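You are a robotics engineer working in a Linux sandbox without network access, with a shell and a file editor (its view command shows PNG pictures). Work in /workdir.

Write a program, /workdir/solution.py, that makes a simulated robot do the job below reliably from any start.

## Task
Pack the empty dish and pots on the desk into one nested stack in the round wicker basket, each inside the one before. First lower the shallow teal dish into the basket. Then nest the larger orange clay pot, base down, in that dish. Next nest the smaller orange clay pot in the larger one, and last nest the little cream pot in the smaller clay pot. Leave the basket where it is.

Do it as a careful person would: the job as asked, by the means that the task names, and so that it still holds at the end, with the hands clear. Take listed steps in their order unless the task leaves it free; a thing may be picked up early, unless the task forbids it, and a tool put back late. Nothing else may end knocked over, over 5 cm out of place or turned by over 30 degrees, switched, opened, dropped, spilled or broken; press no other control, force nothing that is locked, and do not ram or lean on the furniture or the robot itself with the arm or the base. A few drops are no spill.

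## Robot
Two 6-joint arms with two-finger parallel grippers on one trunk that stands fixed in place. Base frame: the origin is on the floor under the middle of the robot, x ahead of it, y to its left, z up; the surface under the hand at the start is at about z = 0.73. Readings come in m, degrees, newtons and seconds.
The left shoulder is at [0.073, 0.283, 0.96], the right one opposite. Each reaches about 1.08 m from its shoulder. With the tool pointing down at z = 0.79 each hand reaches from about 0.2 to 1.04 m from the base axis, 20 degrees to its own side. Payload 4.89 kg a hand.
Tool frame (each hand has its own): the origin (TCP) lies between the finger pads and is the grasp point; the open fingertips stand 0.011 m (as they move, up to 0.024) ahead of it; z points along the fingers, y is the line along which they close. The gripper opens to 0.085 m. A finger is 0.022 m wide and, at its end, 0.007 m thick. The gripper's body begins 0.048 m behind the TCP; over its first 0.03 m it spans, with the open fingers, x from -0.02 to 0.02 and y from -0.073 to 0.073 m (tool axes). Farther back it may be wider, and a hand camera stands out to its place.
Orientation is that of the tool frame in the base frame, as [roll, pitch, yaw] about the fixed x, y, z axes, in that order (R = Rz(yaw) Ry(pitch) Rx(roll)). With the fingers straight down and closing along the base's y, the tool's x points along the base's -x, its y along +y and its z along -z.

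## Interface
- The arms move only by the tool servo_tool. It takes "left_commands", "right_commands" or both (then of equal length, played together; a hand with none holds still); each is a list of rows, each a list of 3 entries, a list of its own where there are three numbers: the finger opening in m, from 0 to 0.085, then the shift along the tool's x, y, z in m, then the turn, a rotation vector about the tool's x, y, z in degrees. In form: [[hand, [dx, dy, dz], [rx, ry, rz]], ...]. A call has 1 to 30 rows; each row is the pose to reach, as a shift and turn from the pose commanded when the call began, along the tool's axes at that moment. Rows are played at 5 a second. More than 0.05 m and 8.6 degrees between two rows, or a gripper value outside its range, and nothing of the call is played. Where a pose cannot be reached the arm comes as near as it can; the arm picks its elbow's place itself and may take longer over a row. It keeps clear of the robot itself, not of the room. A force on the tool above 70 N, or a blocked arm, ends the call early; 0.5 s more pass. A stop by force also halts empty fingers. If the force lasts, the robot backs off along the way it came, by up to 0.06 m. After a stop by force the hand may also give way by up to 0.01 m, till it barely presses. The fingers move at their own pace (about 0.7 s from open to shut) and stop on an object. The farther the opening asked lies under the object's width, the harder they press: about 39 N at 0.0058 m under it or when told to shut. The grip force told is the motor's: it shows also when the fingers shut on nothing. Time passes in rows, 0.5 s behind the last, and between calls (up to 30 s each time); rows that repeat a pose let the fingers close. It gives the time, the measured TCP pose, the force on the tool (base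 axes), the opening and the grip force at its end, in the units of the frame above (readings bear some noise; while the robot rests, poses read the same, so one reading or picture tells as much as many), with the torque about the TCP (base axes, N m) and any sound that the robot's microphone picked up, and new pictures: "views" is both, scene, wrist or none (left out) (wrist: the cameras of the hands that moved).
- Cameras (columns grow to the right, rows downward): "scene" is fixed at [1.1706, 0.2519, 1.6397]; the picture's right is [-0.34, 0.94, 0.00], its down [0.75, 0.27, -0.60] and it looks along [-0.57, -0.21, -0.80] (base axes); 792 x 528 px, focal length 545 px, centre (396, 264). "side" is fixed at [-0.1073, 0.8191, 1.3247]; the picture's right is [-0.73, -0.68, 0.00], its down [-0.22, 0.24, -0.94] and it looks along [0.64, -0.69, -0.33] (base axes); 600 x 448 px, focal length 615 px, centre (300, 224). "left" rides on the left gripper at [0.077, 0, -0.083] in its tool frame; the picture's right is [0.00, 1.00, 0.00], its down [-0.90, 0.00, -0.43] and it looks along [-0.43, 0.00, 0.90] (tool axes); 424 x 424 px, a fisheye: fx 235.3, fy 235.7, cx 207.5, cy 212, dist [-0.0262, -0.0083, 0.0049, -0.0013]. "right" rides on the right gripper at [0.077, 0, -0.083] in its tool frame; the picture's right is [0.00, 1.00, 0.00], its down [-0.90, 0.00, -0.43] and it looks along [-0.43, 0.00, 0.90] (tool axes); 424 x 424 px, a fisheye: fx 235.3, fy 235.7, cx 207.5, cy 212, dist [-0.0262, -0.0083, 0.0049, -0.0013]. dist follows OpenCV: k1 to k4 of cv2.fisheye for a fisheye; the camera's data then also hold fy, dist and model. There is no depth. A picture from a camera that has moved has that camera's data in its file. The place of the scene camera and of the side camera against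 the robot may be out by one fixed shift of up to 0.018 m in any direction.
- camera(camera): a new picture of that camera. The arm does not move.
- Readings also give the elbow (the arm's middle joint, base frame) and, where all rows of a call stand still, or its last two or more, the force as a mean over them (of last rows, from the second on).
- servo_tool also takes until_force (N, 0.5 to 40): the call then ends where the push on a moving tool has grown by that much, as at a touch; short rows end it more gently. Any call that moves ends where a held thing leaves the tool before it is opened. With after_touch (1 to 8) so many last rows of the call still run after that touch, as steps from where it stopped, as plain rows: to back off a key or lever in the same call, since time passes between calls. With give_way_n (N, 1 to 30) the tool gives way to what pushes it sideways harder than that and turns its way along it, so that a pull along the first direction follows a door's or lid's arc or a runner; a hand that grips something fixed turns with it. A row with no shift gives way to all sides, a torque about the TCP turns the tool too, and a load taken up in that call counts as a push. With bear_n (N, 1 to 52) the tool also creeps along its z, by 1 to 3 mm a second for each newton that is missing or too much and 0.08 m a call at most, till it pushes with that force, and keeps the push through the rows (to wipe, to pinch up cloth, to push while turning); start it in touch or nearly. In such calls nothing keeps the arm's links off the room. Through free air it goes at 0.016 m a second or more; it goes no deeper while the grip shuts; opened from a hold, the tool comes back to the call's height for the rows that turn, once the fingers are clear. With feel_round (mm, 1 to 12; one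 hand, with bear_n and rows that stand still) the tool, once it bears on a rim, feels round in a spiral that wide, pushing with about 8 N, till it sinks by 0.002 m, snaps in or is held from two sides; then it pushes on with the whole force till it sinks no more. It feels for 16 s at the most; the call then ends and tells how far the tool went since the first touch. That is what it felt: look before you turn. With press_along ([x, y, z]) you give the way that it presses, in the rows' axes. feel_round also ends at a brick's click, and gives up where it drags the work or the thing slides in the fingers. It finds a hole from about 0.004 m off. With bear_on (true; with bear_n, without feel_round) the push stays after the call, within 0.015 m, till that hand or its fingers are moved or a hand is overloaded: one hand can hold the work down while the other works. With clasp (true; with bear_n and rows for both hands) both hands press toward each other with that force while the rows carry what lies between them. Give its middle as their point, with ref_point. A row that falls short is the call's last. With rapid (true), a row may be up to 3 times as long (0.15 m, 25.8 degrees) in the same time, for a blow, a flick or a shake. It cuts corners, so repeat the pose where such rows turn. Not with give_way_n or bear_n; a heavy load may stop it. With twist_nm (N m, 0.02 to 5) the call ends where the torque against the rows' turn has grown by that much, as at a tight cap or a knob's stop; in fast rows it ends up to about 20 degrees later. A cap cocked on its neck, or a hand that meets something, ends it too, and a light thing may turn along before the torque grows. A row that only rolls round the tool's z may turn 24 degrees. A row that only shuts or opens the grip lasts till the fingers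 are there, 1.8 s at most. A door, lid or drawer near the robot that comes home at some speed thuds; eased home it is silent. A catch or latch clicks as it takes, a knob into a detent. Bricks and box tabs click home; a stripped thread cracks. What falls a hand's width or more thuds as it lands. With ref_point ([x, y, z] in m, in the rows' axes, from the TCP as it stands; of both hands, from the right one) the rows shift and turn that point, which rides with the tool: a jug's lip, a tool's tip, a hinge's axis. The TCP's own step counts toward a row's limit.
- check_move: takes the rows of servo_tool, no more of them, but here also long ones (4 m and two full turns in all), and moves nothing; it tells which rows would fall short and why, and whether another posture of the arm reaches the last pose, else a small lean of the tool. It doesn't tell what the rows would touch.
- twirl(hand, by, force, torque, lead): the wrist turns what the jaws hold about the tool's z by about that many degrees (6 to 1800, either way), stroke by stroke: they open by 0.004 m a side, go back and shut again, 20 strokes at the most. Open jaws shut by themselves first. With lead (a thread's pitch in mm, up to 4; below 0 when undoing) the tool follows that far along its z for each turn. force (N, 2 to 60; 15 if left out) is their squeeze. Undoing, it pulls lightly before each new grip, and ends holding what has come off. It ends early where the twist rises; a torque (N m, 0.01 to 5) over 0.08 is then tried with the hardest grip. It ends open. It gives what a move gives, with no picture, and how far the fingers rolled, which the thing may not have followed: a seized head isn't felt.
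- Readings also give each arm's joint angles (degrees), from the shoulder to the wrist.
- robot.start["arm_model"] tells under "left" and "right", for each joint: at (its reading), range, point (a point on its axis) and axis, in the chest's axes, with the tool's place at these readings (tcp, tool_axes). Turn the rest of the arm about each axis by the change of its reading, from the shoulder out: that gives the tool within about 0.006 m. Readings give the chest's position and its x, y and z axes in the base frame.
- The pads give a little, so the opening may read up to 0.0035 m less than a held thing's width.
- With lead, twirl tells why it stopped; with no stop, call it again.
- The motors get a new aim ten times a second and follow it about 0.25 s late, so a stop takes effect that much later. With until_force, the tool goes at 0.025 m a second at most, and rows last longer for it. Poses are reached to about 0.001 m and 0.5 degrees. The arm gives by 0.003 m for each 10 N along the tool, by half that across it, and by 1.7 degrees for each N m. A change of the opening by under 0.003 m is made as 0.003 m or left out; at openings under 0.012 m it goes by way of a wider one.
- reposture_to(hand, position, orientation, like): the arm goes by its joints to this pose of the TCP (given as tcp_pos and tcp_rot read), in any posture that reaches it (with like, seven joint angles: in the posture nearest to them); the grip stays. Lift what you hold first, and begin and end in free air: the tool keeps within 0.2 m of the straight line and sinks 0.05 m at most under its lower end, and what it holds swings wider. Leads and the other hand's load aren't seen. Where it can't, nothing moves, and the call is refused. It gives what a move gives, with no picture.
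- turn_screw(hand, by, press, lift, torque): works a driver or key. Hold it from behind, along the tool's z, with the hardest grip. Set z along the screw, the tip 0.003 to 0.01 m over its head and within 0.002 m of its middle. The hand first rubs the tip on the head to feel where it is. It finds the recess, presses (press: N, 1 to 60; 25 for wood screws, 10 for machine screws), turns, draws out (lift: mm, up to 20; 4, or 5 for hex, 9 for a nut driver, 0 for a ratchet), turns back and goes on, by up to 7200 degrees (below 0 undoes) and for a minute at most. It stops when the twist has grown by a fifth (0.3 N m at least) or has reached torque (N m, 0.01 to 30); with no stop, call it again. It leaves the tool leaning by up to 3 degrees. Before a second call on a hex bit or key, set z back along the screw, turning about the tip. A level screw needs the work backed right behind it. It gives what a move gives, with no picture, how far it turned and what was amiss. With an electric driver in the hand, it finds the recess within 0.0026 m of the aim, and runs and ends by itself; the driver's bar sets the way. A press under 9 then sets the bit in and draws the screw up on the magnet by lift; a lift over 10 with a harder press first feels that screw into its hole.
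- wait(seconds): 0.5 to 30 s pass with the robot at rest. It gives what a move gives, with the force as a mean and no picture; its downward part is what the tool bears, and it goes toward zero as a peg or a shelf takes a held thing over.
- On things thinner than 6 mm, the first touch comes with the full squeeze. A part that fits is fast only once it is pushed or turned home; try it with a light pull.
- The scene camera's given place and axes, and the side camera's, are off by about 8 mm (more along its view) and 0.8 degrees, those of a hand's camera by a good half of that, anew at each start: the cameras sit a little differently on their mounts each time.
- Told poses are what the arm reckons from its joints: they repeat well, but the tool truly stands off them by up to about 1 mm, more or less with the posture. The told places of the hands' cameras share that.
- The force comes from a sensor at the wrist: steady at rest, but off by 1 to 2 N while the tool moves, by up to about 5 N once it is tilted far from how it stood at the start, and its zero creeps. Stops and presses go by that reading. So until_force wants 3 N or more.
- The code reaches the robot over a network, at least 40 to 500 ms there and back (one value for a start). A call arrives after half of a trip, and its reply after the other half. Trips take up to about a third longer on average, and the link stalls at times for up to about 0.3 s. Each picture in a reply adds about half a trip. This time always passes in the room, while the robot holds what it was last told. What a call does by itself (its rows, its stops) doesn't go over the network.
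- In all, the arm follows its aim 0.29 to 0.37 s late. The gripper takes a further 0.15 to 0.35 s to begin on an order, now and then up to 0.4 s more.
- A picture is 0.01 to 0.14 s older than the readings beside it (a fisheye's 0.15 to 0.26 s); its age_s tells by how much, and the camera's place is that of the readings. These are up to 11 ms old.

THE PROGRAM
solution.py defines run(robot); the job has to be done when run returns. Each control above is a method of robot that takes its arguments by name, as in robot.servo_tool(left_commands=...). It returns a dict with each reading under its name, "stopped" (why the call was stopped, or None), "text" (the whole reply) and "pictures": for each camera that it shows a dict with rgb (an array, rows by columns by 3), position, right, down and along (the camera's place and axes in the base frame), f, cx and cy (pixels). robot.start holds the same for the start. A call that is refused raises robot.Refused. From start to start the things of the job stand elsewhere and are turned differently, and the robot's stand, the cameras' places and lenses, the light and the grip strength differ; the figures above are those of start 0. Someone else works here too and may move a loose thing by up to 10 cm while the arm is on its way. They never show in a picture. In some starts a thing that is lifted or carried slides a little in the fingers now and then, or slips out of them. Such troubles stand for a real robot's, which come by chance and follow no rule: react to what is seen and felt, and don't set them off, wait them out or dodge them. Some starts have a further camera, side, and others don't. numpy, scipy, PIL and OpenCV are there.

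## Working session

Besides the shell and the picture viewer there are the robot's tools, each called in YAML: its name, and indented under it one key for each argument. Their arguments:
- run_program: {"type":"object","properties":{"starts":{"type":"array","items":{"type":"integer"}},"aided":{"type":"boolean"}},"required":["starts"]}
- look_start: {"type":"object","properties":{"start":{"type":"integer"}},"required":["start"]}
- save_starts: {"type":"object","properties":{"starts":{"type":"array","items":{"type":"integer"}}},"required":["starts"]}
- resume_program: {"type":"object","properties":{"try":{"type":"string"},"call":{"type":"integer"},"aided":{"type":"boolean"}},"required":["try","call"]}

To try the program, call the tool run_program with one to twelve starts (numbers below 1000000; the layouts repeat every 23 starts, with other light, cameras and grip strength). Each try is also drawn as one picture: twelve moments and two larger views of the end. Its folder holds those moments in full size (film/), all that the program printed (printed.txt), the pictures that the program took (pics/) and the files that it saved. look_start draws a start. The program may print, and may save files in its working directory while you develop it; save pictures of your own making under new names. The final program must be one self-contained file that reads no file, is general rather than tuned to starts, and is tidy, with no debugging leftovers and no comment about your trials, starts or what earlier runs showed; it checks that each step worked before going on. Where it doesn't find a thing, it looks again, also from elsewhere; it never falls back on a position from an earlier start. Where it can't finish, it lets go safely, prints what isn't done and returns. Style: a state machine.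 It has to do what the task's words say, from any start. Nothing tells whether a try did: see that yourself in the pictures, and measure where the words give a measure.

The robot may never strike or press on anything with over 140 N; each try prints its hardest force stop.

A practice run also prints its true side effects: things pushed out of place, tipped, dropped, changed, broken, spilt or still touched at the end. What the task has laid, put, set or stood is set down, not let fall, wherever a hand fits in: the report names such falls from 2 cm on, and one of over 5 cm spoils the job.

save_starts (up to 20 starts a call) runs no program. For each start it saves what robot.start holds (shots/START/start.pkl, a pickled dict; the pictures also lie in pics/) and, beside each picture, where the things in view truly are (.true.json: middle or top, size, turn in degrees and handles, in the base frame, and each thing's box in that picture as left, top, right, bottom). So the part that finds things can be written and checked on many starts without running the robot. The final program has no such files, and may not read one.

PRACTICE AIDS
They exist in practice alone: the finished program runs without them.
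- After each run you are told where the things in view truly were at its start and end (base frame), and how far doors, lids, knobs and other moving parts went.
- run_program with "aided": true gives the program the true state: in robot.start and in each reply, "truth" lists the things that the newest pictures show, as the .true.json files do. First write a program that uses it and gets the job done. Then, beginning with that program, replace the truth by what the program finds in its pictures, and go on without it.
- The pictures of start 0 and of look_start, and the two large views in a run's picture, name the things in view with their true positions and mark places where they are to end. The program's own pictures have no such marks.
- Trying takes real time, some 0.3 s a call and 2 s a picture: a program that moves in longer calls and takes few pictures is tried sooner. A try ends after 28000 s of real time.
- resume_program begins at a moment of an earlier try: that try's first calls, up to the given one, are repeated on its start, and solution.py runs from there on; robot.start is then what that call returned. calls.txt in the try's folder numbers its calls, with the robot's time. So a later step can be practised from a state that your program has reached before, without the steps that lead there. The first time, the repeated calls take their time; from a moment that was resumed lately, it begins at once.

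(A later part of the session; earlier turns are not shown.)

View /workdir/runs/012_start4/film.png

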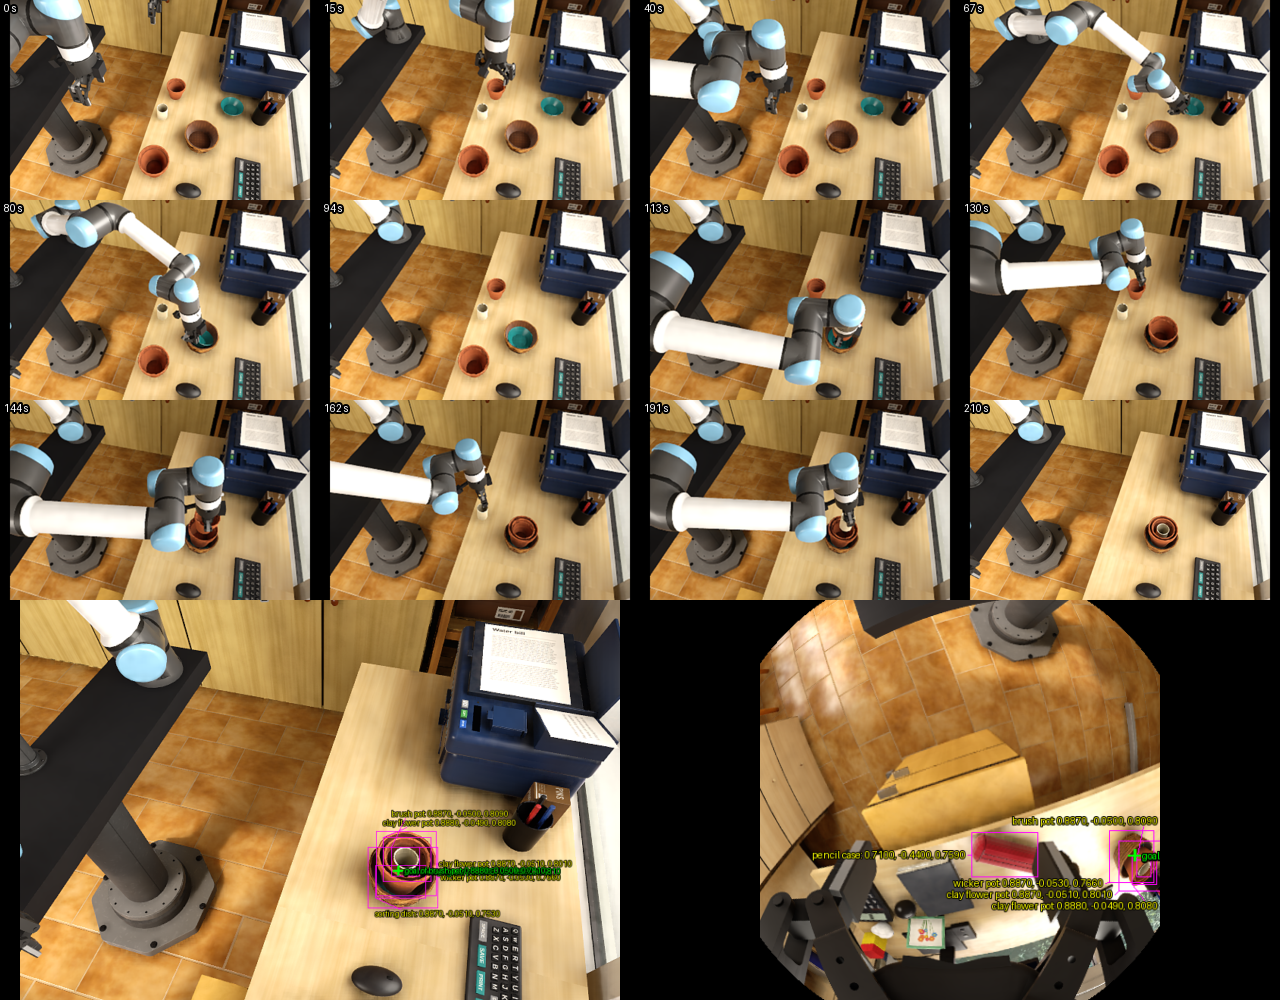

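```bash
cd /workdir && cat dev/build.sh && wc -l dev/src/*.py && cat dev/src/10_geometry.py dev/src/20_vision.py
```

```text
#!/bin/bash
cd /workdir; cat dev/src/*.py > solution.py; [ "$1" = log ] && cat dev/log.py >> solution.py; python3 -m py_compile solution.py && rm -rf __pycache__; wc -l solution.py
  196 dev/src/10_geometry.py
  284 dev/src/20_vision.py
   47 dev/src/25_room.py
   90 dev/src/30_arm.py
  139 dev/src/35_eyes.py
   92 dev/src/40_plan.py
  311 dev/src/50_job.py
 1159 total
"""Nest the dish, the two clay pots and the cream pot in the wicker basket.

A pose is a 4 x 4 matrix in the base frame. A vessel's frame sits in the middle
of its mouth, with z pointing out of it. Lengths are in metres, angles in degrees.
"""
from dataclasses import dataclass
from enum import Enum, auto
from itertools import combinations_with_replacement, product

import cv2
import numpy as np
from scipy import ndimage
from scipy.optimize import least_squares
from scipy.spatial.transform import Rotation

DESK = 0.73
UP = np.array([0.0, 0.0, 1.0])


# ---------------------------------------------------------------- geometry

def shift(x=0.0, y=0.0, z=0.0):
    pose = np.eye(4)
    pose[:3, 3] = x, y, z
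    return pose


def turn(x=0.0, y=0.0, z=0.0):
    """The pose that turns by a rotation vector."""
    pose = np.eye(4)
    pose[:3, :3] = Rotation.from_rotvec([x, y, z], degrees=True).as_matrix()
    return pose


def turn_of(pose):
    return Rotation.from_matrix(pose[..., :3, :3]).as_rotvec(degrees=True)


def inv(pose):
    return np.linalg.inv(pose)


def carry(pose, points):
    """Points given in a pose's frame, in the frame that the pose is given in."""
    return points @ np.swapaxes(pose[..., :3, :3], -1, -2) + pose[..., None, :3, 3]


def raised(pose, by):
    return shift(z=by) @ pose


def at_height(pose, z):
    return raised(pose, z - pose[2, 3])


def apart(a, b):
    """The level distance between two poses."""
    return float(np.linalg.norm(a[:2, 3] - b[:2, 3]))


def tilt(pose):
    return float(np.degrees(np.arccos(np.clip(pose[2, 2], -1, 1))))


def yaw(pose):
    return float(np.degrees(np.arctan2(-pose[0, 1], pose[1, 1])))


def spun(pose, angle):
    """A pose turned about the vertical through it."""
    return shift(*pose[:3, 3]) @ turn(z=angle) @ shift(*-pose[:3, 3]) @ pose


def blend(a, b, shares):
    """Poses at these shares of the straight way from a to b. The turn about the vertical is
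    made apart from the rest, so that the wrist never winds up and a held pot stays upright."""
    swing = yaw(b) - yaw(a)
    rest = turn_of(inv(a) @ spun(b, -swing))
    return np.array([shift(*share * (b - a)[:3, 3]) @ spun(a @ turn(*share * rest), share * swing)
                     for share in shares])


def steps(a, b, length, angle):
    """How many steps of at most this length and angle lead from a to b."""
    swing = yaw(b) - yaw(a)
    turning = abs(swing) + np.linalg.norm(turn_of(inv(a) @ spun(b, -swing)))
    return max(1, int(np.ceil(max(np.linalg.norm((b - a)[:3, 3]) / length, turning / angle))))


def ramp(value, zero, one):
    return np.clip((value - zero) / (one - zero), 0, 1)


def unit(vectors):
    return vectors / (np.linalg.norm(vectors, axis=-1, keepdims=True) + 1e-12)


def ring(count):
    angle = np.linspace(0, 2 * np.pi, count, endpoint=False)
    return np.stack([np.cos(angle), np.sin(angle), 0 * angle], -1)


DOWN = turn(y=180)  # fingers straight down, camera on the robot's side


# ---------------------------------------------------------------- the things

@dataclass(frozen=True)
class Vessel:
    name: str
    colour: str
    outline: tuple         # (radius, depth under the rim), from the rim to the base
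    mouth: float           # inner radius at the rim
    wall: float = 0.0      # radius at which the wall is pinched; 0: gripped across
    slope: float = 0.0     # lean of the pinched wall
    bite: float = 0.0      # how far the fingertips go past the rim
    approach: float = 0.0  # finger opening on the way in
    held: tuple = ()       # least and most finger opening while it is held
    loosen: float = 0.0    # how much wider the fingers open to let it go
    seat: float = 0.0      # height of its rim over the rim of the one it rests in
    dip: float = 1.0       # how far under that rim the fingertips have room

    @property
    def radius(self):
        return self.outline[0][0]

    @property
    def height(self):
        return self.outline[-1][1]

    @property
    def drums(self):
        return tuple(zip(self.outline[::2], self.outline[1::2]))

    def hull(self, count):
        """Points round its outside."""
        return np.concatenate([radius * ring(count) - depth * UP for radius, depth in self.outline])

    def on_desk(self, x, y, attitude=np.eye(4)):
        return shift(x, y, DESK - carry(attitude, self.hull(24))[:, 2].min()) @ attitude


BASKET = Vessel("wicker basket", "wicker", ((0.070, 0), (0.056, 0.071)), mouth=0.0655)
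DISH = Vessel("teal dish", "teal", ((0.0548, 0), (0.034, 0.036)), mouth=0.054,
              wall=0.053, slope=30, bite=0.016, approach=0.026, held=(0.0012, 0.012),
              loosen=0.009, seat=-0.030)
LARGE = Vessel("larger clay pot", "clay",
               ((0.0598, 0), (0.0598, 0.018), (0.0535, 0.0185), (0.0395, 0.103)), mouth=0.055,
               wall=0.056, slope=15, bite=0.028, approach=0.036, held=(0.003, 0.022),
               loosen=0.018, seat=0.081)
SMALL = Vessel("smaller clay pot", "clay",
               ((0.0475, 0), (0.0475, 0.0145), (0.0425, 0.015), (0.0315, 0.082)), mouth=0.044,
               wall=0.045, bite=0.012, approach=0.026, held=(0.003, 0.016),
               loosen=0.008, seat=-0.0145, dip=-0.001)
CREAM = Vessel("cream pot", "cream", ((0.0255, 0), (0.0255, 0.070)), mouth=0.0223,
               bite=0.015, approach=0.078, held=(0.042, 0.057),
               loosen=0.006, seat=-0.005, dip=0.003)
NEST = (BASKET, DISH, LARGE, SMALL, CREAM)


# ---------------------------------------------------------------- the hand

OPEN = 0.085
FRONT_BALLS = 11  # so many of the hand's balls lie in front of its camera


def fingertip(opening):
    """How far the fingertips stand ahead of the TCP; they swing on a link."""
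    return np.sqrt(0.0575 ** 2 - (opening / 2 - 0.0057) ** 2) - 0.033


def tip_corners(opening):
    return np.array([(x, y * opening / 2, fingertip(opening))
                     for x, y in product((-0.011, 0.011), (-1, 1))])


def hand_balls(opening):
    """Balls (x, y, z, radius in the tool frame) that cover the hand."""
    half, tip = opening / 2, fingertip(opening)
    finger = [(half + 0.005, tip - 0.008, 0.011), (half + 0.007, tip - 0.026, 0.013),
              (half + 0.012, tip - 0.046, 0.019), (0.044 + half / 2, -0.050, 0.015),
              (0.058 + half / 6, -0.074, 0.014)]
    balls = [(0, side * y, z, r) for side in (-1, 1) for y, z, r in finger]
    balls += [(0, 0, -0.080, 0.040), (0, 0, -0.130, 0.045), (0, 0, -0.180, 0.045),
              (0.088, 0, -0.106, 0.025), (-0.048, 0, -0.107, 0.028)]
    return np.array(balls)


def grasp(vessel, side, lean):
    """The tool's pose in the vessel's frame. The vessel lies toward this side of the
    tool's y, and the tool leans about the line along which it closes."""
    tips = shift(y=-side * vessel.wall) @ turn(x=side * vessel.slope)
    tips = tips @ shift(x=vessel.bite * np.tan(np.radians(lean)) / 2, z=-vessel.bite)
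    return tips @ DOWN @ turn(y=-lean) @ shift(z=-fingertip(np.mean(vessel.held)))


# ---------------------------------------------------------------- pictures

def likeness(colour, rgb):
    """How well pixels match a colour, from 0 to 1."""
    red, green, blue = np.moveaxis(rgb, -1, 0)
    redness, blueness = (red + 8) / (green + 16), (blue + 8) / (green + 8)
    if colour == "teal":
        return ramp((red + 12) / (green + 8), 0.95, 0.85) * ramp(blueness, 1.4, 1.2)
    if colour == "clay":
        return ramp(redness, 1.32, 1.46) * ramp(blueness, 1.1, 0.9)
    if colour == "wicker":
        return (ramp(redness, 1.05, 1.16) * ramp(redness, 1.6, 1.42)
                * ramp(blueness, 1.0, 0.9) * ramp(green, 150, 110))
    return ramp(redness, 0.72, 0.84) * ramp(redness, 1.26, 1.14) * ramp(blueness, 0.99, 0.92)


# Weights of red, green and blue that tell the inner side of an edge from the outer.
TEALER, REDDER = np.array([-1.5, 1.5, 0]), np.array([1.2, -1.6, 0])
BROWNER, DARKER = np.array([0.45, -0.3, -1.0]), np.array([0, -1.0, 0])


class View:
    """A picture, the pose of its camera, and which of its pixels show the room."""

    def __init__(self, picture, mount=None, tool=None, opening=None):
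        self.picture = picture
        self.rgb = cv2.GaussianBlur(picture["rgb"].astype(np.float32), (0, 0), 0.7)
        self.camera = shift(*picture["position"])
        axes = np.array([picture["right"], picture["down"], picture["along"]]).T
        self.camera[:3, :3] = Rotation.from_matrix(axes).as_matrix()
        self.fisheye = picture.get("model") == "fisheye"
        self.focus = np.array([picture["f"], picture.get("fy", picture["f"])])
        self.middle = np.array([picture["cx"], picture["cy"]])
        self.on_hand = tool is not None
        if self.on_hand:
            self.camera = self.camera @ mount
        self.eye = self.camera[:3, 3]
        self.clear = np.ones(self.rgb.shape[:2], np.float32)
        if self.fisheye:
            rows, columns = np.indices(self.clear.shape)
            self.clear *= np.hypot(columns - self.middle[0], rows - self.middle[1]) < self.focus[0]
        if self.on_hand:
            self.cover(tool, hand_balls(opening)[:FRONT_BALLS])

    def cover(self, tool, balls):
        centres = carry(tool, balls[:, :3])
        sizes = self.focus[0] * np.arcsin(balls[:, 3] / np.linalg.norm(centres - self.eye, axis=1))
        for pixel, size in zip(self.project(centres), sizes):
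            cv2.circle(self.clear, tuple(pixel.round().astype(int).tolist()), int(size), 0, -1)

    def without(self, vessel, pose):
        """Which pixels show the room and not this vessel."""
        pixels = self.project(carry(pose, vessel.hull(24))).clip(-999, 1999).astype(np.int32)
        return cv2.fillConvexPoly(self.clear.copy(), cv2.convexHull(pixels), 0)

    def project(self, points):
        local = (points - self.eye) @ self.camera[:3, :3]
        if self.fisheye:
            off = np.linalg.norm(local[..., :2], axis=-1) + 1e-12
            angle = np.arctan2(off, local[..., 2])
            scale = angle * np.polyval([*self.picture["dist"][::-1], 1], angle ** 2) / off
        else:
            scale = 1 / np.maximum(local[..., 2], 1e-6)
        return local[..., :2] * scale[..., None] * self.focus + self.middle

    def sample(self, points, *images):
        """What each image shows where these points lie; 0 outside of it."""
        pixels = self.project(points).astype(np.float32).reshape(-1, 2)
        count = len(pixels)
        pixels = np.resize(pixels, (count // 256 + 1, 256, 2)).clip(-9, 9999)
        return [cv2.remap(image, pixels, None, cv2.INTER_LINEAR)
                .reshape(-1, *image.shape[2:])[:count].reshape(points.shape[:-1] + image.shape[2:])
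                for image in images]


# ---------------------------------------------------------------- outlines

def pierces(drum, eye, points, until):
    """Whether the rays from the eye through the points (at 1) meet a drum before `until`."""
    (top, high), (bottom, low) = drum
    ray = points - eye
    climb = np.where(np.abs(ray[..., 2]) < 1e-9, 1e-9, ray[..., 2])
    ends = (-high - eye[..., 2]) / climb, (-low - eye[..., 2]) / climb
    first, last = np.maximum(np.minimum(*ends), 0), np.minimum(np.maximum(*ends), until)
    flare = (top - bottom) / (low - high)
    radius, growth = top + flare * (eye[..., 2] + high), flare * climb
    a = (ray[..., :2] ** 2).sum(-1) - growth ** 2
    b = (ray[..., :2] * eye[..., :2]).sum(-1) - radius * growth
    c = (eye[..., :2] ** 2).sum(-1) - radius ** 2
    nearest = np.clip(-b / np.maximum(a, 1e-12), first, last)
    return (first < last) & (np.min([(a * s + 2 * b) * s + c for s in (first, nearest, last)], 0) < 0)


def hides(vessel, pose, eye, points, until=1.0):
    """Which points a vessel hides from the eye; what shows through its mouth is not hidden."""
    eye, points = carry(inv(pose), eye[None])[0], carry(inv(pose), points)
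    hidden = np.any([pierces(drum, eye, points, until) for drum in vessel.drums], 0)
    if until > 1:
        return hidden
    entry = eye + (points - eye) * (eye[2] / (eye[2] - points[..., 2:] + 1e-12))
    within = (np.linalg.norm(points[..., :2], axis=-1) < vessel.mouth) & (points[..., 2] > -vessel.height)
    return hidden & ~(within & (np.linalg.norm(entry[..., :2], axis=-1) < vessel.mouth) & (eye[2] > 0))


def outward(points, tangents, eye, inside):
    """Directions across an edge as the eye sees it, away from a point inside."""
    across = unit(np.cross(tangents, points - eye))
    return across * np.sign((across * (points - inside)).sum(-1, keepdims=True))


def silhouette(vessel, eye, count):
    """For eyes (n, 1, 3) in a vessel's frame: points round its outline, the outward
    direction at each, and which of them do lie on the outline."""
    spokes, parts = ring(count), []
    for drum in vessel.drums:
        (top, high), (bottom, low) = drum
        skirt = top + (top - bottom) / (low - high) * (eye[..., 2] + high)
        facing = (eye * spokes).sum(-1) > skirt
        edges = [(top * spokes - high * UP, np.cross(UP, spokes), facing != (eye[..., 2] > -high)),
                 (bottom * spokes - low * UP, np.cross(UP, spokes), facing != (eye[..., 2] < -low))]
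        level = np.linalg.norm(eye[..., :2], axis=-1) + 1e-12
        number = int(np.ceil(count * (low - high) / (2 * np.pi * top)))
        shares = (np.arange(number)[:, None] + 0.5) / number
        for side in (-1, 1):
            angle = np.arctan2(eye[..., 1], eye[..., 0]) + side * np.arccos(np.clip(skirt / level, -1, 1))
            spoke = np.stack([np.cos(angle), np.sin(angle), 0 * angle], -1)
            flank = (bottom - top) * spoke - (low - high) * UP
            edges.append((top * spoke - high * UP + shares * flank, flank, np.abs(skirt) < level))
        for points, tangents, shown in edges:
            across = outward(points, tangents, eye, -(high + low) / 2 * UP)
            for other in vessel.drums:
                if other != drum:
                    shown = shown & ~pierces(other, eye, points + 0.001 * across, 9.0)
            parts.append((np.broadcast_to(points, across.shape), across,
                          np.broadcast_to(shown, across.shape[:-1])))
    return [np.concatenate(column, 1) for column in zip(*parts)]


def rim_circle(radius, eye, count):
    """The same for a circle round the mouth."""
    points = radius * ring(count)
    across = outward(points, np.cross(UP, points), eye, 0)
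    shown = np.broadcast_to(eye[..., 2] > 0.015, across.shape[:-1])
    return np.broadcast_to(points, across.shape), across, shown


def edges_of(vessel, eye, count, sunk=False):
    """The edges by which a vessel is known, each with the way its inner side differs.
    A pot that has sunk into another shows only its rim."""
    if vessel is CREAM:
        found = [(rim_circle(vessel.mouth, eye, count), DARKER)]
        if sunk:
            found.append((rim_circle(vessel.radius, eye, count), -REDDER))
        return found
    if sunk and vessel is SMALL:
        return [(rim_circle(vessel.radius, eye, count), -DARKER)]
    contrast = {"teal": TEALER, "clay": REDDER, "wicker": BROWNER}[vessel.colour]
    return [(silhouette(vessel, eye, count), contrast)]


# ---------------------------------------------------------------- finding and measuring

def match(vessel, poses, view):
    """For each pose: the summed evidence along the vessel's outline, and how much of it shows."""
    eye = carry(inv(poses), view.eye[None])
    (points, across, shown), contrast = edges_of(vessel, eye, 16)[0]
    margin = min(0.009, vessel.radius / 4)
    inner, clear_in = view.sample(carry(poses, points - margin * across), view.rgb, view.clear)
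    outer, clear_out = view.sample(carry(poses, points + margin * across), view.rgb, view.clear)
    weight = shown * clear_in * clear_out / shown.sum(1, keepdims=True).clip(1)
    step = (inner - outer) @ contrast / (np.maximum(inner, outer)[..., :2].mean(-1) + 20)
    evidence = likeness(vessel.colour, inner) * ramp(step, 0.03, 0.2)
    if vessel is CREAM:
        evidence *= ramp(likeness("clay", outer), 1, 0)
    else:
        evidence *= 1 - likeness(vessel.colour, outer)
    return (weight * evidence).sum(1), weight.sum(1)


@dataclass
class Sighting:
    pose: np.ndarray
    support: float          # share of the visible outline that has an edge on it
    seen: float             # share of the outline that is visible

    @property
    def good(self):
        return self.support > 0.6 and self.seen > 0.25


def edge_offsets(vessel, pose, view, reach, others, sunk):
    """Rows (point, outward direction, how far out the picture's edge lies, its weight,
    tolerance) for the visible outline, and the share of the outline that is visible."""
    rows, total = [], 0
    eye = carry(inv(pose), view.eye[None])[None]
    pixel = np.linalg.norm(eye) / view.focus[0]
    offsets = np.linspace(-1, 1, 33) * (reach + 3 * pixel)
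    gap = int(np.clip(round(1.5 * pixel / (offsets[1] - offsets[0])), 1, 6))
    for (points, across, shown), contrast in edges_of(vessel, eye, 72, sunk):
        points, across = carry(pose, points[shown]), across[shown] @ pose[:3, :3].T
        total += len(points)
        rgb, clear = view.sample(points[:, None] + offsets[:, None] * across[:, None],
                                 view.rgb, view.clear)
        visible = clear[:, 12:21].min(1) > 0.5
        for other, where in others.items():
            blends = other.colour == vessel.colour and not sunk
            for aside in (0, 0.003):
                visible &= ~hides(other, where, view.eye, points + aside * across, 9.0 if blends else 1.0)
        inner, outer = rgb[:, :-2 * gap], rgb[:, 2 * gap:]
        fall = (inner - outer) @ contrast / (rgb[..., :2].mean(-1).max(1, keepdims=True) + 20)
        fall *= clear[:, :-2 * gap] * clear[:, 2 * gap:]
        fitting = ndimage.maximum_filter1d(likeness(vessel.colour, rgb), 4 * gap + 1)[:, :-2 * gap]
        fall *= 0.2 + 0.8 * fitting
        places = offsets[gap:-gap]
        best = (fall * (1 - 0.5 * (places / offsets[-1]) ** 2)).argmax(1)
        near = np.abs(np.arange(len(places)) - best[:, None]) <= gap
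        peak = near * np.maximum(fall - 0.6 * fall.max(1, keepdims=True, where=near, initial=0), 0)
        found = (peak @ places) / (peak.sum(1) + 1e-12)
        weight = ramp(fall[np.arange(len(best)), best], 0.02, 0.10)
        rows.append(np.c_[points, across, found, weight, np.full(len(best), 0.013 * vessel.radius + 0.6 * pixel)][visible])
    rows = np.concatenate(rows)
    return rows, len(rows) / max(total, 1)


def measure(vessel, guess, views, slack, others=None, sunk=False):
    """Fit a vessel's outline to the edges in the pictures. The slack tells how far it may be
    from the guess: level, in height, and in tilt. Others are vessels that may hide it."""
    level, height, lean = slack
    stiffness = np.array([level, level, height, *[np.radians(lean)] * 2, 1e-4]).clip(1e-5) ** -2.0
    state, pose = np.zeros(6), guess
    widest = min(1.5 * level + np.radians(lean) * vessel.height / 2, 0.4 * vessel.radius)
    for reach in np.r_[widest, np.geomspace(widest, 0.0015, 5)]:
        parts = [edge_offsets(vessel, pose, view, reach, others or {}, sunk) for view in views]
        rows = np.concatenate([part[0] for part in parts])
        across, found, weight, tolerance = rows[:, 3:6], rows[:, 6], rows[:, 7], rows[:, 8]
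        levers = np.c_[across, np.cross(rows[:, :3] - pose[:3, 3], across)]
        change = np.zeros(6)
        for spread in np.geomspace(reach, reach / 4, 4):
            trust = weight / (1 + ((found - levers @ change) / (tolerance + spread)) ** 2) ** 2
            trust = trust / (2 * tolerance) ** 2
            normal = levers.T @ (trust[:, None] * levers) + np.diag(stiffness)
            change = np.linalg.solve(normal, levers.T @ (trust * found) - stiffness * state)
        state = state + change
        pose = shift(*guess[:3, 3] + state[:3]) @ turn(*np.degrees(state[3:])) @ shift(*-guess[:3, 3]) @ guess
    agree = weight * (np.abs(found - levers @ change) < 1.8 * tolerance)
    return Sighting(pose, agree.sum() / max(len(rows), 1), max(part[1] for part in parts))


def candidates(vessel, views, poses, others):
    """The few likeliest of these poses, no two of them close together."""
    middles = carry(poses, -vessel.height / 2 * UP[None])[:, 0]
    likely = np.zeros(len(poses), bool)
    for view in views:
        tinted = likeness(vessel.colour, view.rgb) * view.clear
        if vessel is CREAM:
            green = view.rgb[..., 1]
            tinted *= green < 0.8 * ndimage.maximum_filter(green, 61)
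        likely |= view.sample(poses[:, :3, 3], cv2.blur(tinted, (7, 7)))[0] > 0.3
    for other, where in others.items():
        if where[2, 3] - other.height < DESK + 0.02:
            likely &= np.linalg.norm(middles[:, :2] - where[:2, 3], axis=1) > other.radius + vessel.radius / 3
    poses, middles, best = poses[likely], middles[likely], []
    if len(poses):
        evidence, shown = np.sum([match(vessel, poses, view) for view in views], 0)
        scores = evidence / (shown + 0.3)
        while len(best) < 4 and scores.max() > 0.2:
            best.append(poses[scores.argmax()])
            scores[np.linalg.norm(middles - middles[scores.argmax()], axis=1) < 0.03] = 0
    return best


def desk_poses(vessel, lying):
    """Poses all over the desk, upright or on the side."""
    attitudes, step = [np.eye(4)], 0.008
    if lying:
        (wide, high), (narrow, low) = vessel.outline[1], vessel.outline[-1]
        lean = 90 - np.degrees(np.arctan2(wide - narrow, low - high))
        attitudes, step = [turn(z=way) @ turn(y=lean) for way in range(0, 360, 20)], 0.012
    x, y = np.mgrid[0.45:1.15:step, -0.6:0.7:step].reshape(2, -1)
    poses = np.array([vessel.on_desk(0, 0, attitude) for attitude in attitudes])[:, None].repeat(len(x), 1)
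    poses[..., 0, 3], poses[..., 1, 3] = x, y
    return poses.reshape(-1, 4, 4)
```

```bash
cd /workdir && cat dev/src/25_room.py dev/src/30_arm.py dev/src/35_eyes.py
```

```text
# ---------------------------------------------------------------- the room

class Room:
    """Where the vessels are, and the space that the other things on the desk take up."""

    CELL = 0.01
    CORNER = np.array([0.40, -0.75, DESK + 0.01])
    CELLS = (90, 155, 28)

    def __init__(self):
        self.places = {}
        self.solid = np.ones(self.CELLS, bool)
        self.gaps = None

    def carve(self, views):
        """Clear the space through which a camera sees bare desk or floor."""
        for view in views:
            red, green, blue = np.moveaxis(view.rgb, -1, 0)
            bare = (red > 0.95 * green) & (blue < 0.92 * green) & (red < 1.7 * green) & (red > 60)
            bare = cv2.erode(bare * view.clear, np.ones((3, 3)))
            for vessel, pose in self.places.items():
                bare *= view.without(vessel, pose)
            cells = np.argwhere(self.solid)
            self.solid[tuple(cells.T)] = view.sample(self.CORNER + self.CELL * cells, bare)[0] < 0.9
        columns = self.CORNER[:2] + self.CELL * np.moveaxis(np.indices(self.CELLS[:2]), 0, -1)
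        for vessel, pose in self.places.items():
            self.solid[np.linalg.norm(columns - pose[:2, 3], axis=-1) < vessel.radius + 0.012] = False
        heights = np.logical_and.accumulate(self.solid, axis=2).sum(2)
        heights = ndimage.grey_opening(ndimage.grey_closing(heights, 5), 2)
        free = np.arange(self.CELLS[2]) >= heights[..., None]
        self.gaps = (ndimage.distance_transform_edt(free) - 0.5) * self.CELL

    def distance(self, points, ignore=()):
        """How far points are from everything that is on the desk."""
        cells = (points - self.CORNER) / self.CELL
        inside = np.clip(cells, 0, np.array(self.CELLS) - 1)
        gaps = ndimage.map_coordinates(self.gaps, np.moveaxis(inside, -1, 0), order=1)
        gaps = np.hypot(gaps.clip(0), self.CELL * np.linalg.norm(cells - inside, axis=-1))
        for vessel, pose in self.places.items():
            if vessel not in ignore:
                local = carry(inv(pose), points)
                beside = np.linalg.norm(local[..., :2], axis=-1) - vessel.radius
                beyond = np.abs(local[..., 2] + vessel.height / 2) - vessel.height / 2
                gaps = np.minimum(gaps, np.hypot(beside.clip(0), beyond.clip(0)))
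        return gaps


# ---------------------------------------------------------------- the arms

class Arm:
    """One arm: its latest readings, its reach and its moves."""

    MOST_ROWS = 30

    def __init__(self, robot, side):
        self.robot, self.side = robot, side
        self.outward = 1 if side == "left" else -1
        model = robot.start["arm_model"][side]
        base, shoulder, _, elbow, wrist1, wrist2, flange = np.array(model["point"])
        across, forward, tcp = np.array(model["axis"][1]), np.array(model["axis"][5]), model["tcp"]

        def in_plane(link):
            return np.linalg.norm(link - (link @ across) * across)

        self.shoulder = base + robot.start["chest position"]
        self.upper, self.fore = in_plane(elbow - shoulder), in_plane(wrist1 - elbow)
        self.offset = (base - wrist2) @ across
        self.knuckle = abs((flange - wrist2) @ forward)
        self.hand = abs((tcp - wrist2) @ np.array(model["axis"][6]))
        self.home = shift(0.42, 0.48 * self.outward, 1.08) @ turn(z=20 * self.outward) @ DOWN
        self.grip = OPEN
        self.read(robot.start)

    def read(self, reply):
        self.reply = reply
        self.pose = shift(*reply[f"{self.side}_tcp_pos"])
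        self.pose[:3, :3] = Rotation.from_euler(
            "xyz", reply[f"{self.side}_tcp_rot"], degrees=True).as_matrix()
        self.opening = reply[f"{self.side}_gripper_width"]

    def posture(self, poses):
        """For tool poses: the reach to spare, the wrist's roll, and points along
        the wrist and the forearm."""
        x, y, z, tcp = (poses[..., :3, k] for k in range(4))
        centre = tcp - self.hand * z
        dx, dy = centre[..., 0] - self.shoulder[0], centre[..., 1] - self.shoulder[1]
        swing = np.arctan2(dy, dx) + np.arcsin(np.clip(self.offset / np.hypot(dx, dy), -1, 1))
        across = np.stack([-np.sin(swing), np.cos(swing), 0 * swing], -1)
        forward = np.cross(z, across)
        forward /= np.linalg.norm(forward, axis=-1, keepdims=True)
        knuckle = centre - self.knuckle * forward
        wrist = knuckle + self.offset * across
        span = np.linalg.norm(wrist - self.shoulder, axis=-1)
        roll = np.degrees(np.arctan2((y * forward).sum(-1), -(x * forward).sum(-1)))
        forearm = wrist + 0.2 * (self.shoulder + 0.2 * UP - wrist)
        return self.upper + self.fore - span, roll, np.stack([centre, knuckle, wrist, forearm], -2)

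    def balls(self, poses, opening, load=None):
        """Centres and radii of balls that cover the arm, its hand and points of a load."""
        own = hand_balls(opening)
        if load is not None:
            own = np.vstack([own, np.c_[load, np.full(len(load), 0.002)]])
        links = self.posture(poses)[2]
        return (np.concatenate([carry(poses, own[:, :3]), links], -2),
                np.r_[own[:, 3], np.full(links.shape[-2], 0.06)])

    def play(self, poses, **options):
        """Run the tool through these poses; True where nothing stopped it."""
        for first in range(0, len(poses), self.MOST_ROWS):
            part = inv(self.pose) @ np.array(poses[first:first + self.MOST_ROWS])
            rows = [[float(self.grip), row[:3, 3].tolist(), turn_of(row).tolist()] for row in part]
            self.read(self.robot.servo_tool(**{f"{self.side}_commands": rows}, **options))
            if self.reply["stopped"]:
                return False
        return True

    def move(self, *way, step=0.035):
        """Go straight from pose to pose, easing in and out; True where the tool got there."""
        poses, last = [], self.pose
        for pose in way:
            count = steps(last, pose, step, 6.5)
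            shares = np.arange(1, count + 1) if count < 3 else np.r_[np.arange(0.35, count), count]
            poses += list(blend(last, pose, shares / count))
            last = pose
        return self.play(poses + [last] * 2) and steps(self.pose, last, 0.006, 3) == 1

    def feel(self, pose, force=3.5):
        """Creep toward a pose until the hand meets something; tells how far short it ends."""
        count = steps(self.pose, pose, 0.005, 3)
        self.play(blend(self.pose, pose, np.arange(1, count + 1) / count), until_force=force)
        return float(np.linalg.norm((pose - self.pose)[:3, 3]))

    def set_fingers(self, opening):
        self.grip = min(opening, OPEN)
        self.play([self.pose] * 5)


# ---------------------------------------------------------------- keeping track

class Eyes:
    """Takes pictures and keeps the vessels' places in the room up to date."""

    def __init__(self, robot, room, stack):
        self.robot, self.room, self.stack = robot, room, stack
        self.mounts = {"left": np.eye(4), "right": np.eye(4)}

    def shoot(self, arm):
        picture = self.robot.camera(camera=arm.side)["pictures"][arm.side]
        return arm.side, picture, arm.pose, arm.opening

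    def develop(self, shot):
        side, picture, tool, opening = shot
        return View(picture, self.mounts[side], tool, opening)

    def look(self, arm):
        return self.develop(self.shoot(arm))

    def fixed_views(self):
        return [View(self.robot.camera(camera=name)["pictures"][name])
                for name in ("scene", "side") if name in self.robot.start["pictures"]]

    def others(self, vessel):
        return {other: pose for other, pose in self.room.places.items() if other is not vessel}

    def guess_places(self, views):
        """Rough places, from cameras that are not yet calibrated."""
        for vessel in (DISH, LARGE, SMALL, BASKET, CREAM):
            found = candidates(vessel, views, desk_poses(vessel, False), self.others(vessel))
            if found:
                self.room.places[vessel] = found[0]

    def calibrate(self, shots):
        """Find how the hand cameras truly sit: a vessel must be in one place from all sides."""
        vessels, sides = list(self.room.places), list(self.mounts)
        sights = []
        for shot, vessel in product(shots, vessels):
            view = self.develop(shot)
            seen = measure(vessel, self.room.places[vessel], [view], (0.012, 0.012, 0), self.others(vessel))
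            if seen.support > 0.7 and seen.seen > 0.6:
                sights.append((sides.index(shot[0]), vessels.index(vessel), view.camera,
                               (inv(view.camera) @ seen.pose)[:3, 3]))
        if not sights:
            return
        hand, which, cameras, local = (np.array(column) for column in zip(*sights))
        rims = np.array([self.room.places[vessel][:3, 3] for vessel in vessels])
        ranges = np.linalg.norm(local, axis=1, keepdims=True)

        def mounts(values):
            return np.array([shift(*row[:3]) @ turn(*row[3:]) for row in values[:12].reshape(2, 6)])

        def misfit(values):
            places = rims + values[12:].reshape(-1, 3)
            bearings = unit(carry(inv(cameras @ mounts(values)[hand]), places[which, None])[:, 0])
            errors = (bearings - local / ranges) / (0.001 + 0.0003 / ranges)
            return np.r_[errors.ravel(), values[:12] / np.tile(np.repeat([0.004, 0.4], 3), 2),
                         values[12:] / np.tile([0.05, 0.05, 0.001], len(rims))]

        values = least_squares(misfit, np.zeros(12 + rims.size), loss="soft_l1", x_scale="jac").x
        for side, mount in zip(sides, mounts(values)):
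            self.mounts[side] = self.mounts[side] @ mount
        for vessel, change in zip(vessels, values[12:].reshape(-1, 3)):
            self.room.places[vessel] = shift(*change[:2]) @ self.room.places[vessel]

    def face(self):
        """The vessel by which the stack is seen best."""
        return LARGE if LARGE in self.stack else BASKET

    def settle(self, vessel, pose):
        """Note a vessel's place; the stack moves as one."""
        group = self.stack if vessel in self.stack else [vessel]
        old = self.room.places.get(vessel, pose)
        for member in group:
            self.room.places[member] = (pose if member is vessel else
                                        shift(*(pose - old)[:2, 3]) @ self.room.places[member])

    def on_desk(self, vessel, guess, views):
        """Measure a vessel that rests where it is guessed, give or take a little."""
        moved = shift(*(guess - self.room.places.get(vessel, guess))[:2, 3])
        others = {other: moved @ pose if {vessel, other} <= set(self.stack) else pose
                  for other, pose in self.others(vessel).items()}
        lean = 10 if tilt(guess) > 45 else 0
        seen = measure(vessel, guess, views, (0.008, 0.0005 + lean / 4000, lean), others)
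        if lean or vessel in self.stack[1:]:
            return seen
        return Sighting(at_height(seen.pose, guess[2, 3]), seen.support, seen.seen)

    def find(self, vessel, views, near=None, lying=False):
        """Search the pictures for a vessel; True where it was found."""
        poses = desk_poses(vessel, lying)
        others = self.others(vessel)
        if vessel in self.stack:
            others = {other: pose for other, pose in others.items() if other not in self.stack}
            if vessel in self.room.places:
                poses[:, 2, 3] = self.room.places[vessel][2, 3]
        if near is not None:
            poses = poses[np.linalg.norm(poses[:, :2, 3] - near[:2, 3], axis=1) < 0.14]
        close = [view for view in views if view.on_hand]
        sightings = [self.on_desk(vessel, guess, close) for guess in candidates(vessel, views, poses, others)]
        sightings = [seen for seen in sightings if seen.support > 0.72 and seen.seen > 0.4]
        if sightings:
            self.settle(vessel, max(sightings, key=lambda seen: seen.support * seen.seen ** 0.3).pose)
        return bool(sightings)

    def follow(self, view, focus, held=None):
        """Check every vessel that should show in a picture, as someone may have moved it.
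        True where the one in focus was seen."""
        focus = self.face() if focus in self.stack else focus
        confirmed = False
        for vessel in (self.face(), *(vessel for vessel in NEST if vessel not in self.stack)):
            if vessel is held or vessel not in self.room.places:
                continue
            old = self.room.places[vessel]
            seen = self.on_desk(vessel, old, [view])
            if vessel is focus and seen.good:
                self.settle(vessel, seen.pose)
                confirmed = True
            elif vessel is focus or (seen.seen > 0.5 and not seen.good):
                found = self.find(vessel, [view], old, tilt(old) > 45)
                confirmed |= found and vessel is focus
        return confirmed

    def in_hand(self, vessel, guess, view):
        seen = measure(vessel, guess, [view], (0.006, 0.006, 8), self.others(vessel))
        if not seen.good:
            seen = measure(vessel, seen.pose, [view], (0.012, 0.012, 15), self.others(vessel))
        return seen

    def in_stack(self, vessel, guess, views, slack):
        """Measure a vessel that lies in the stack."""
        others = self.others(vessel)
        if vessel is not LARGE:
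            others = {other: pose for other, pose in others.items()
                      if other is not DISH or vessel is BASKET}
        return measure(vessel, guess, views, slack, others, sunk=vessel in (SMALL, CREAM))
```

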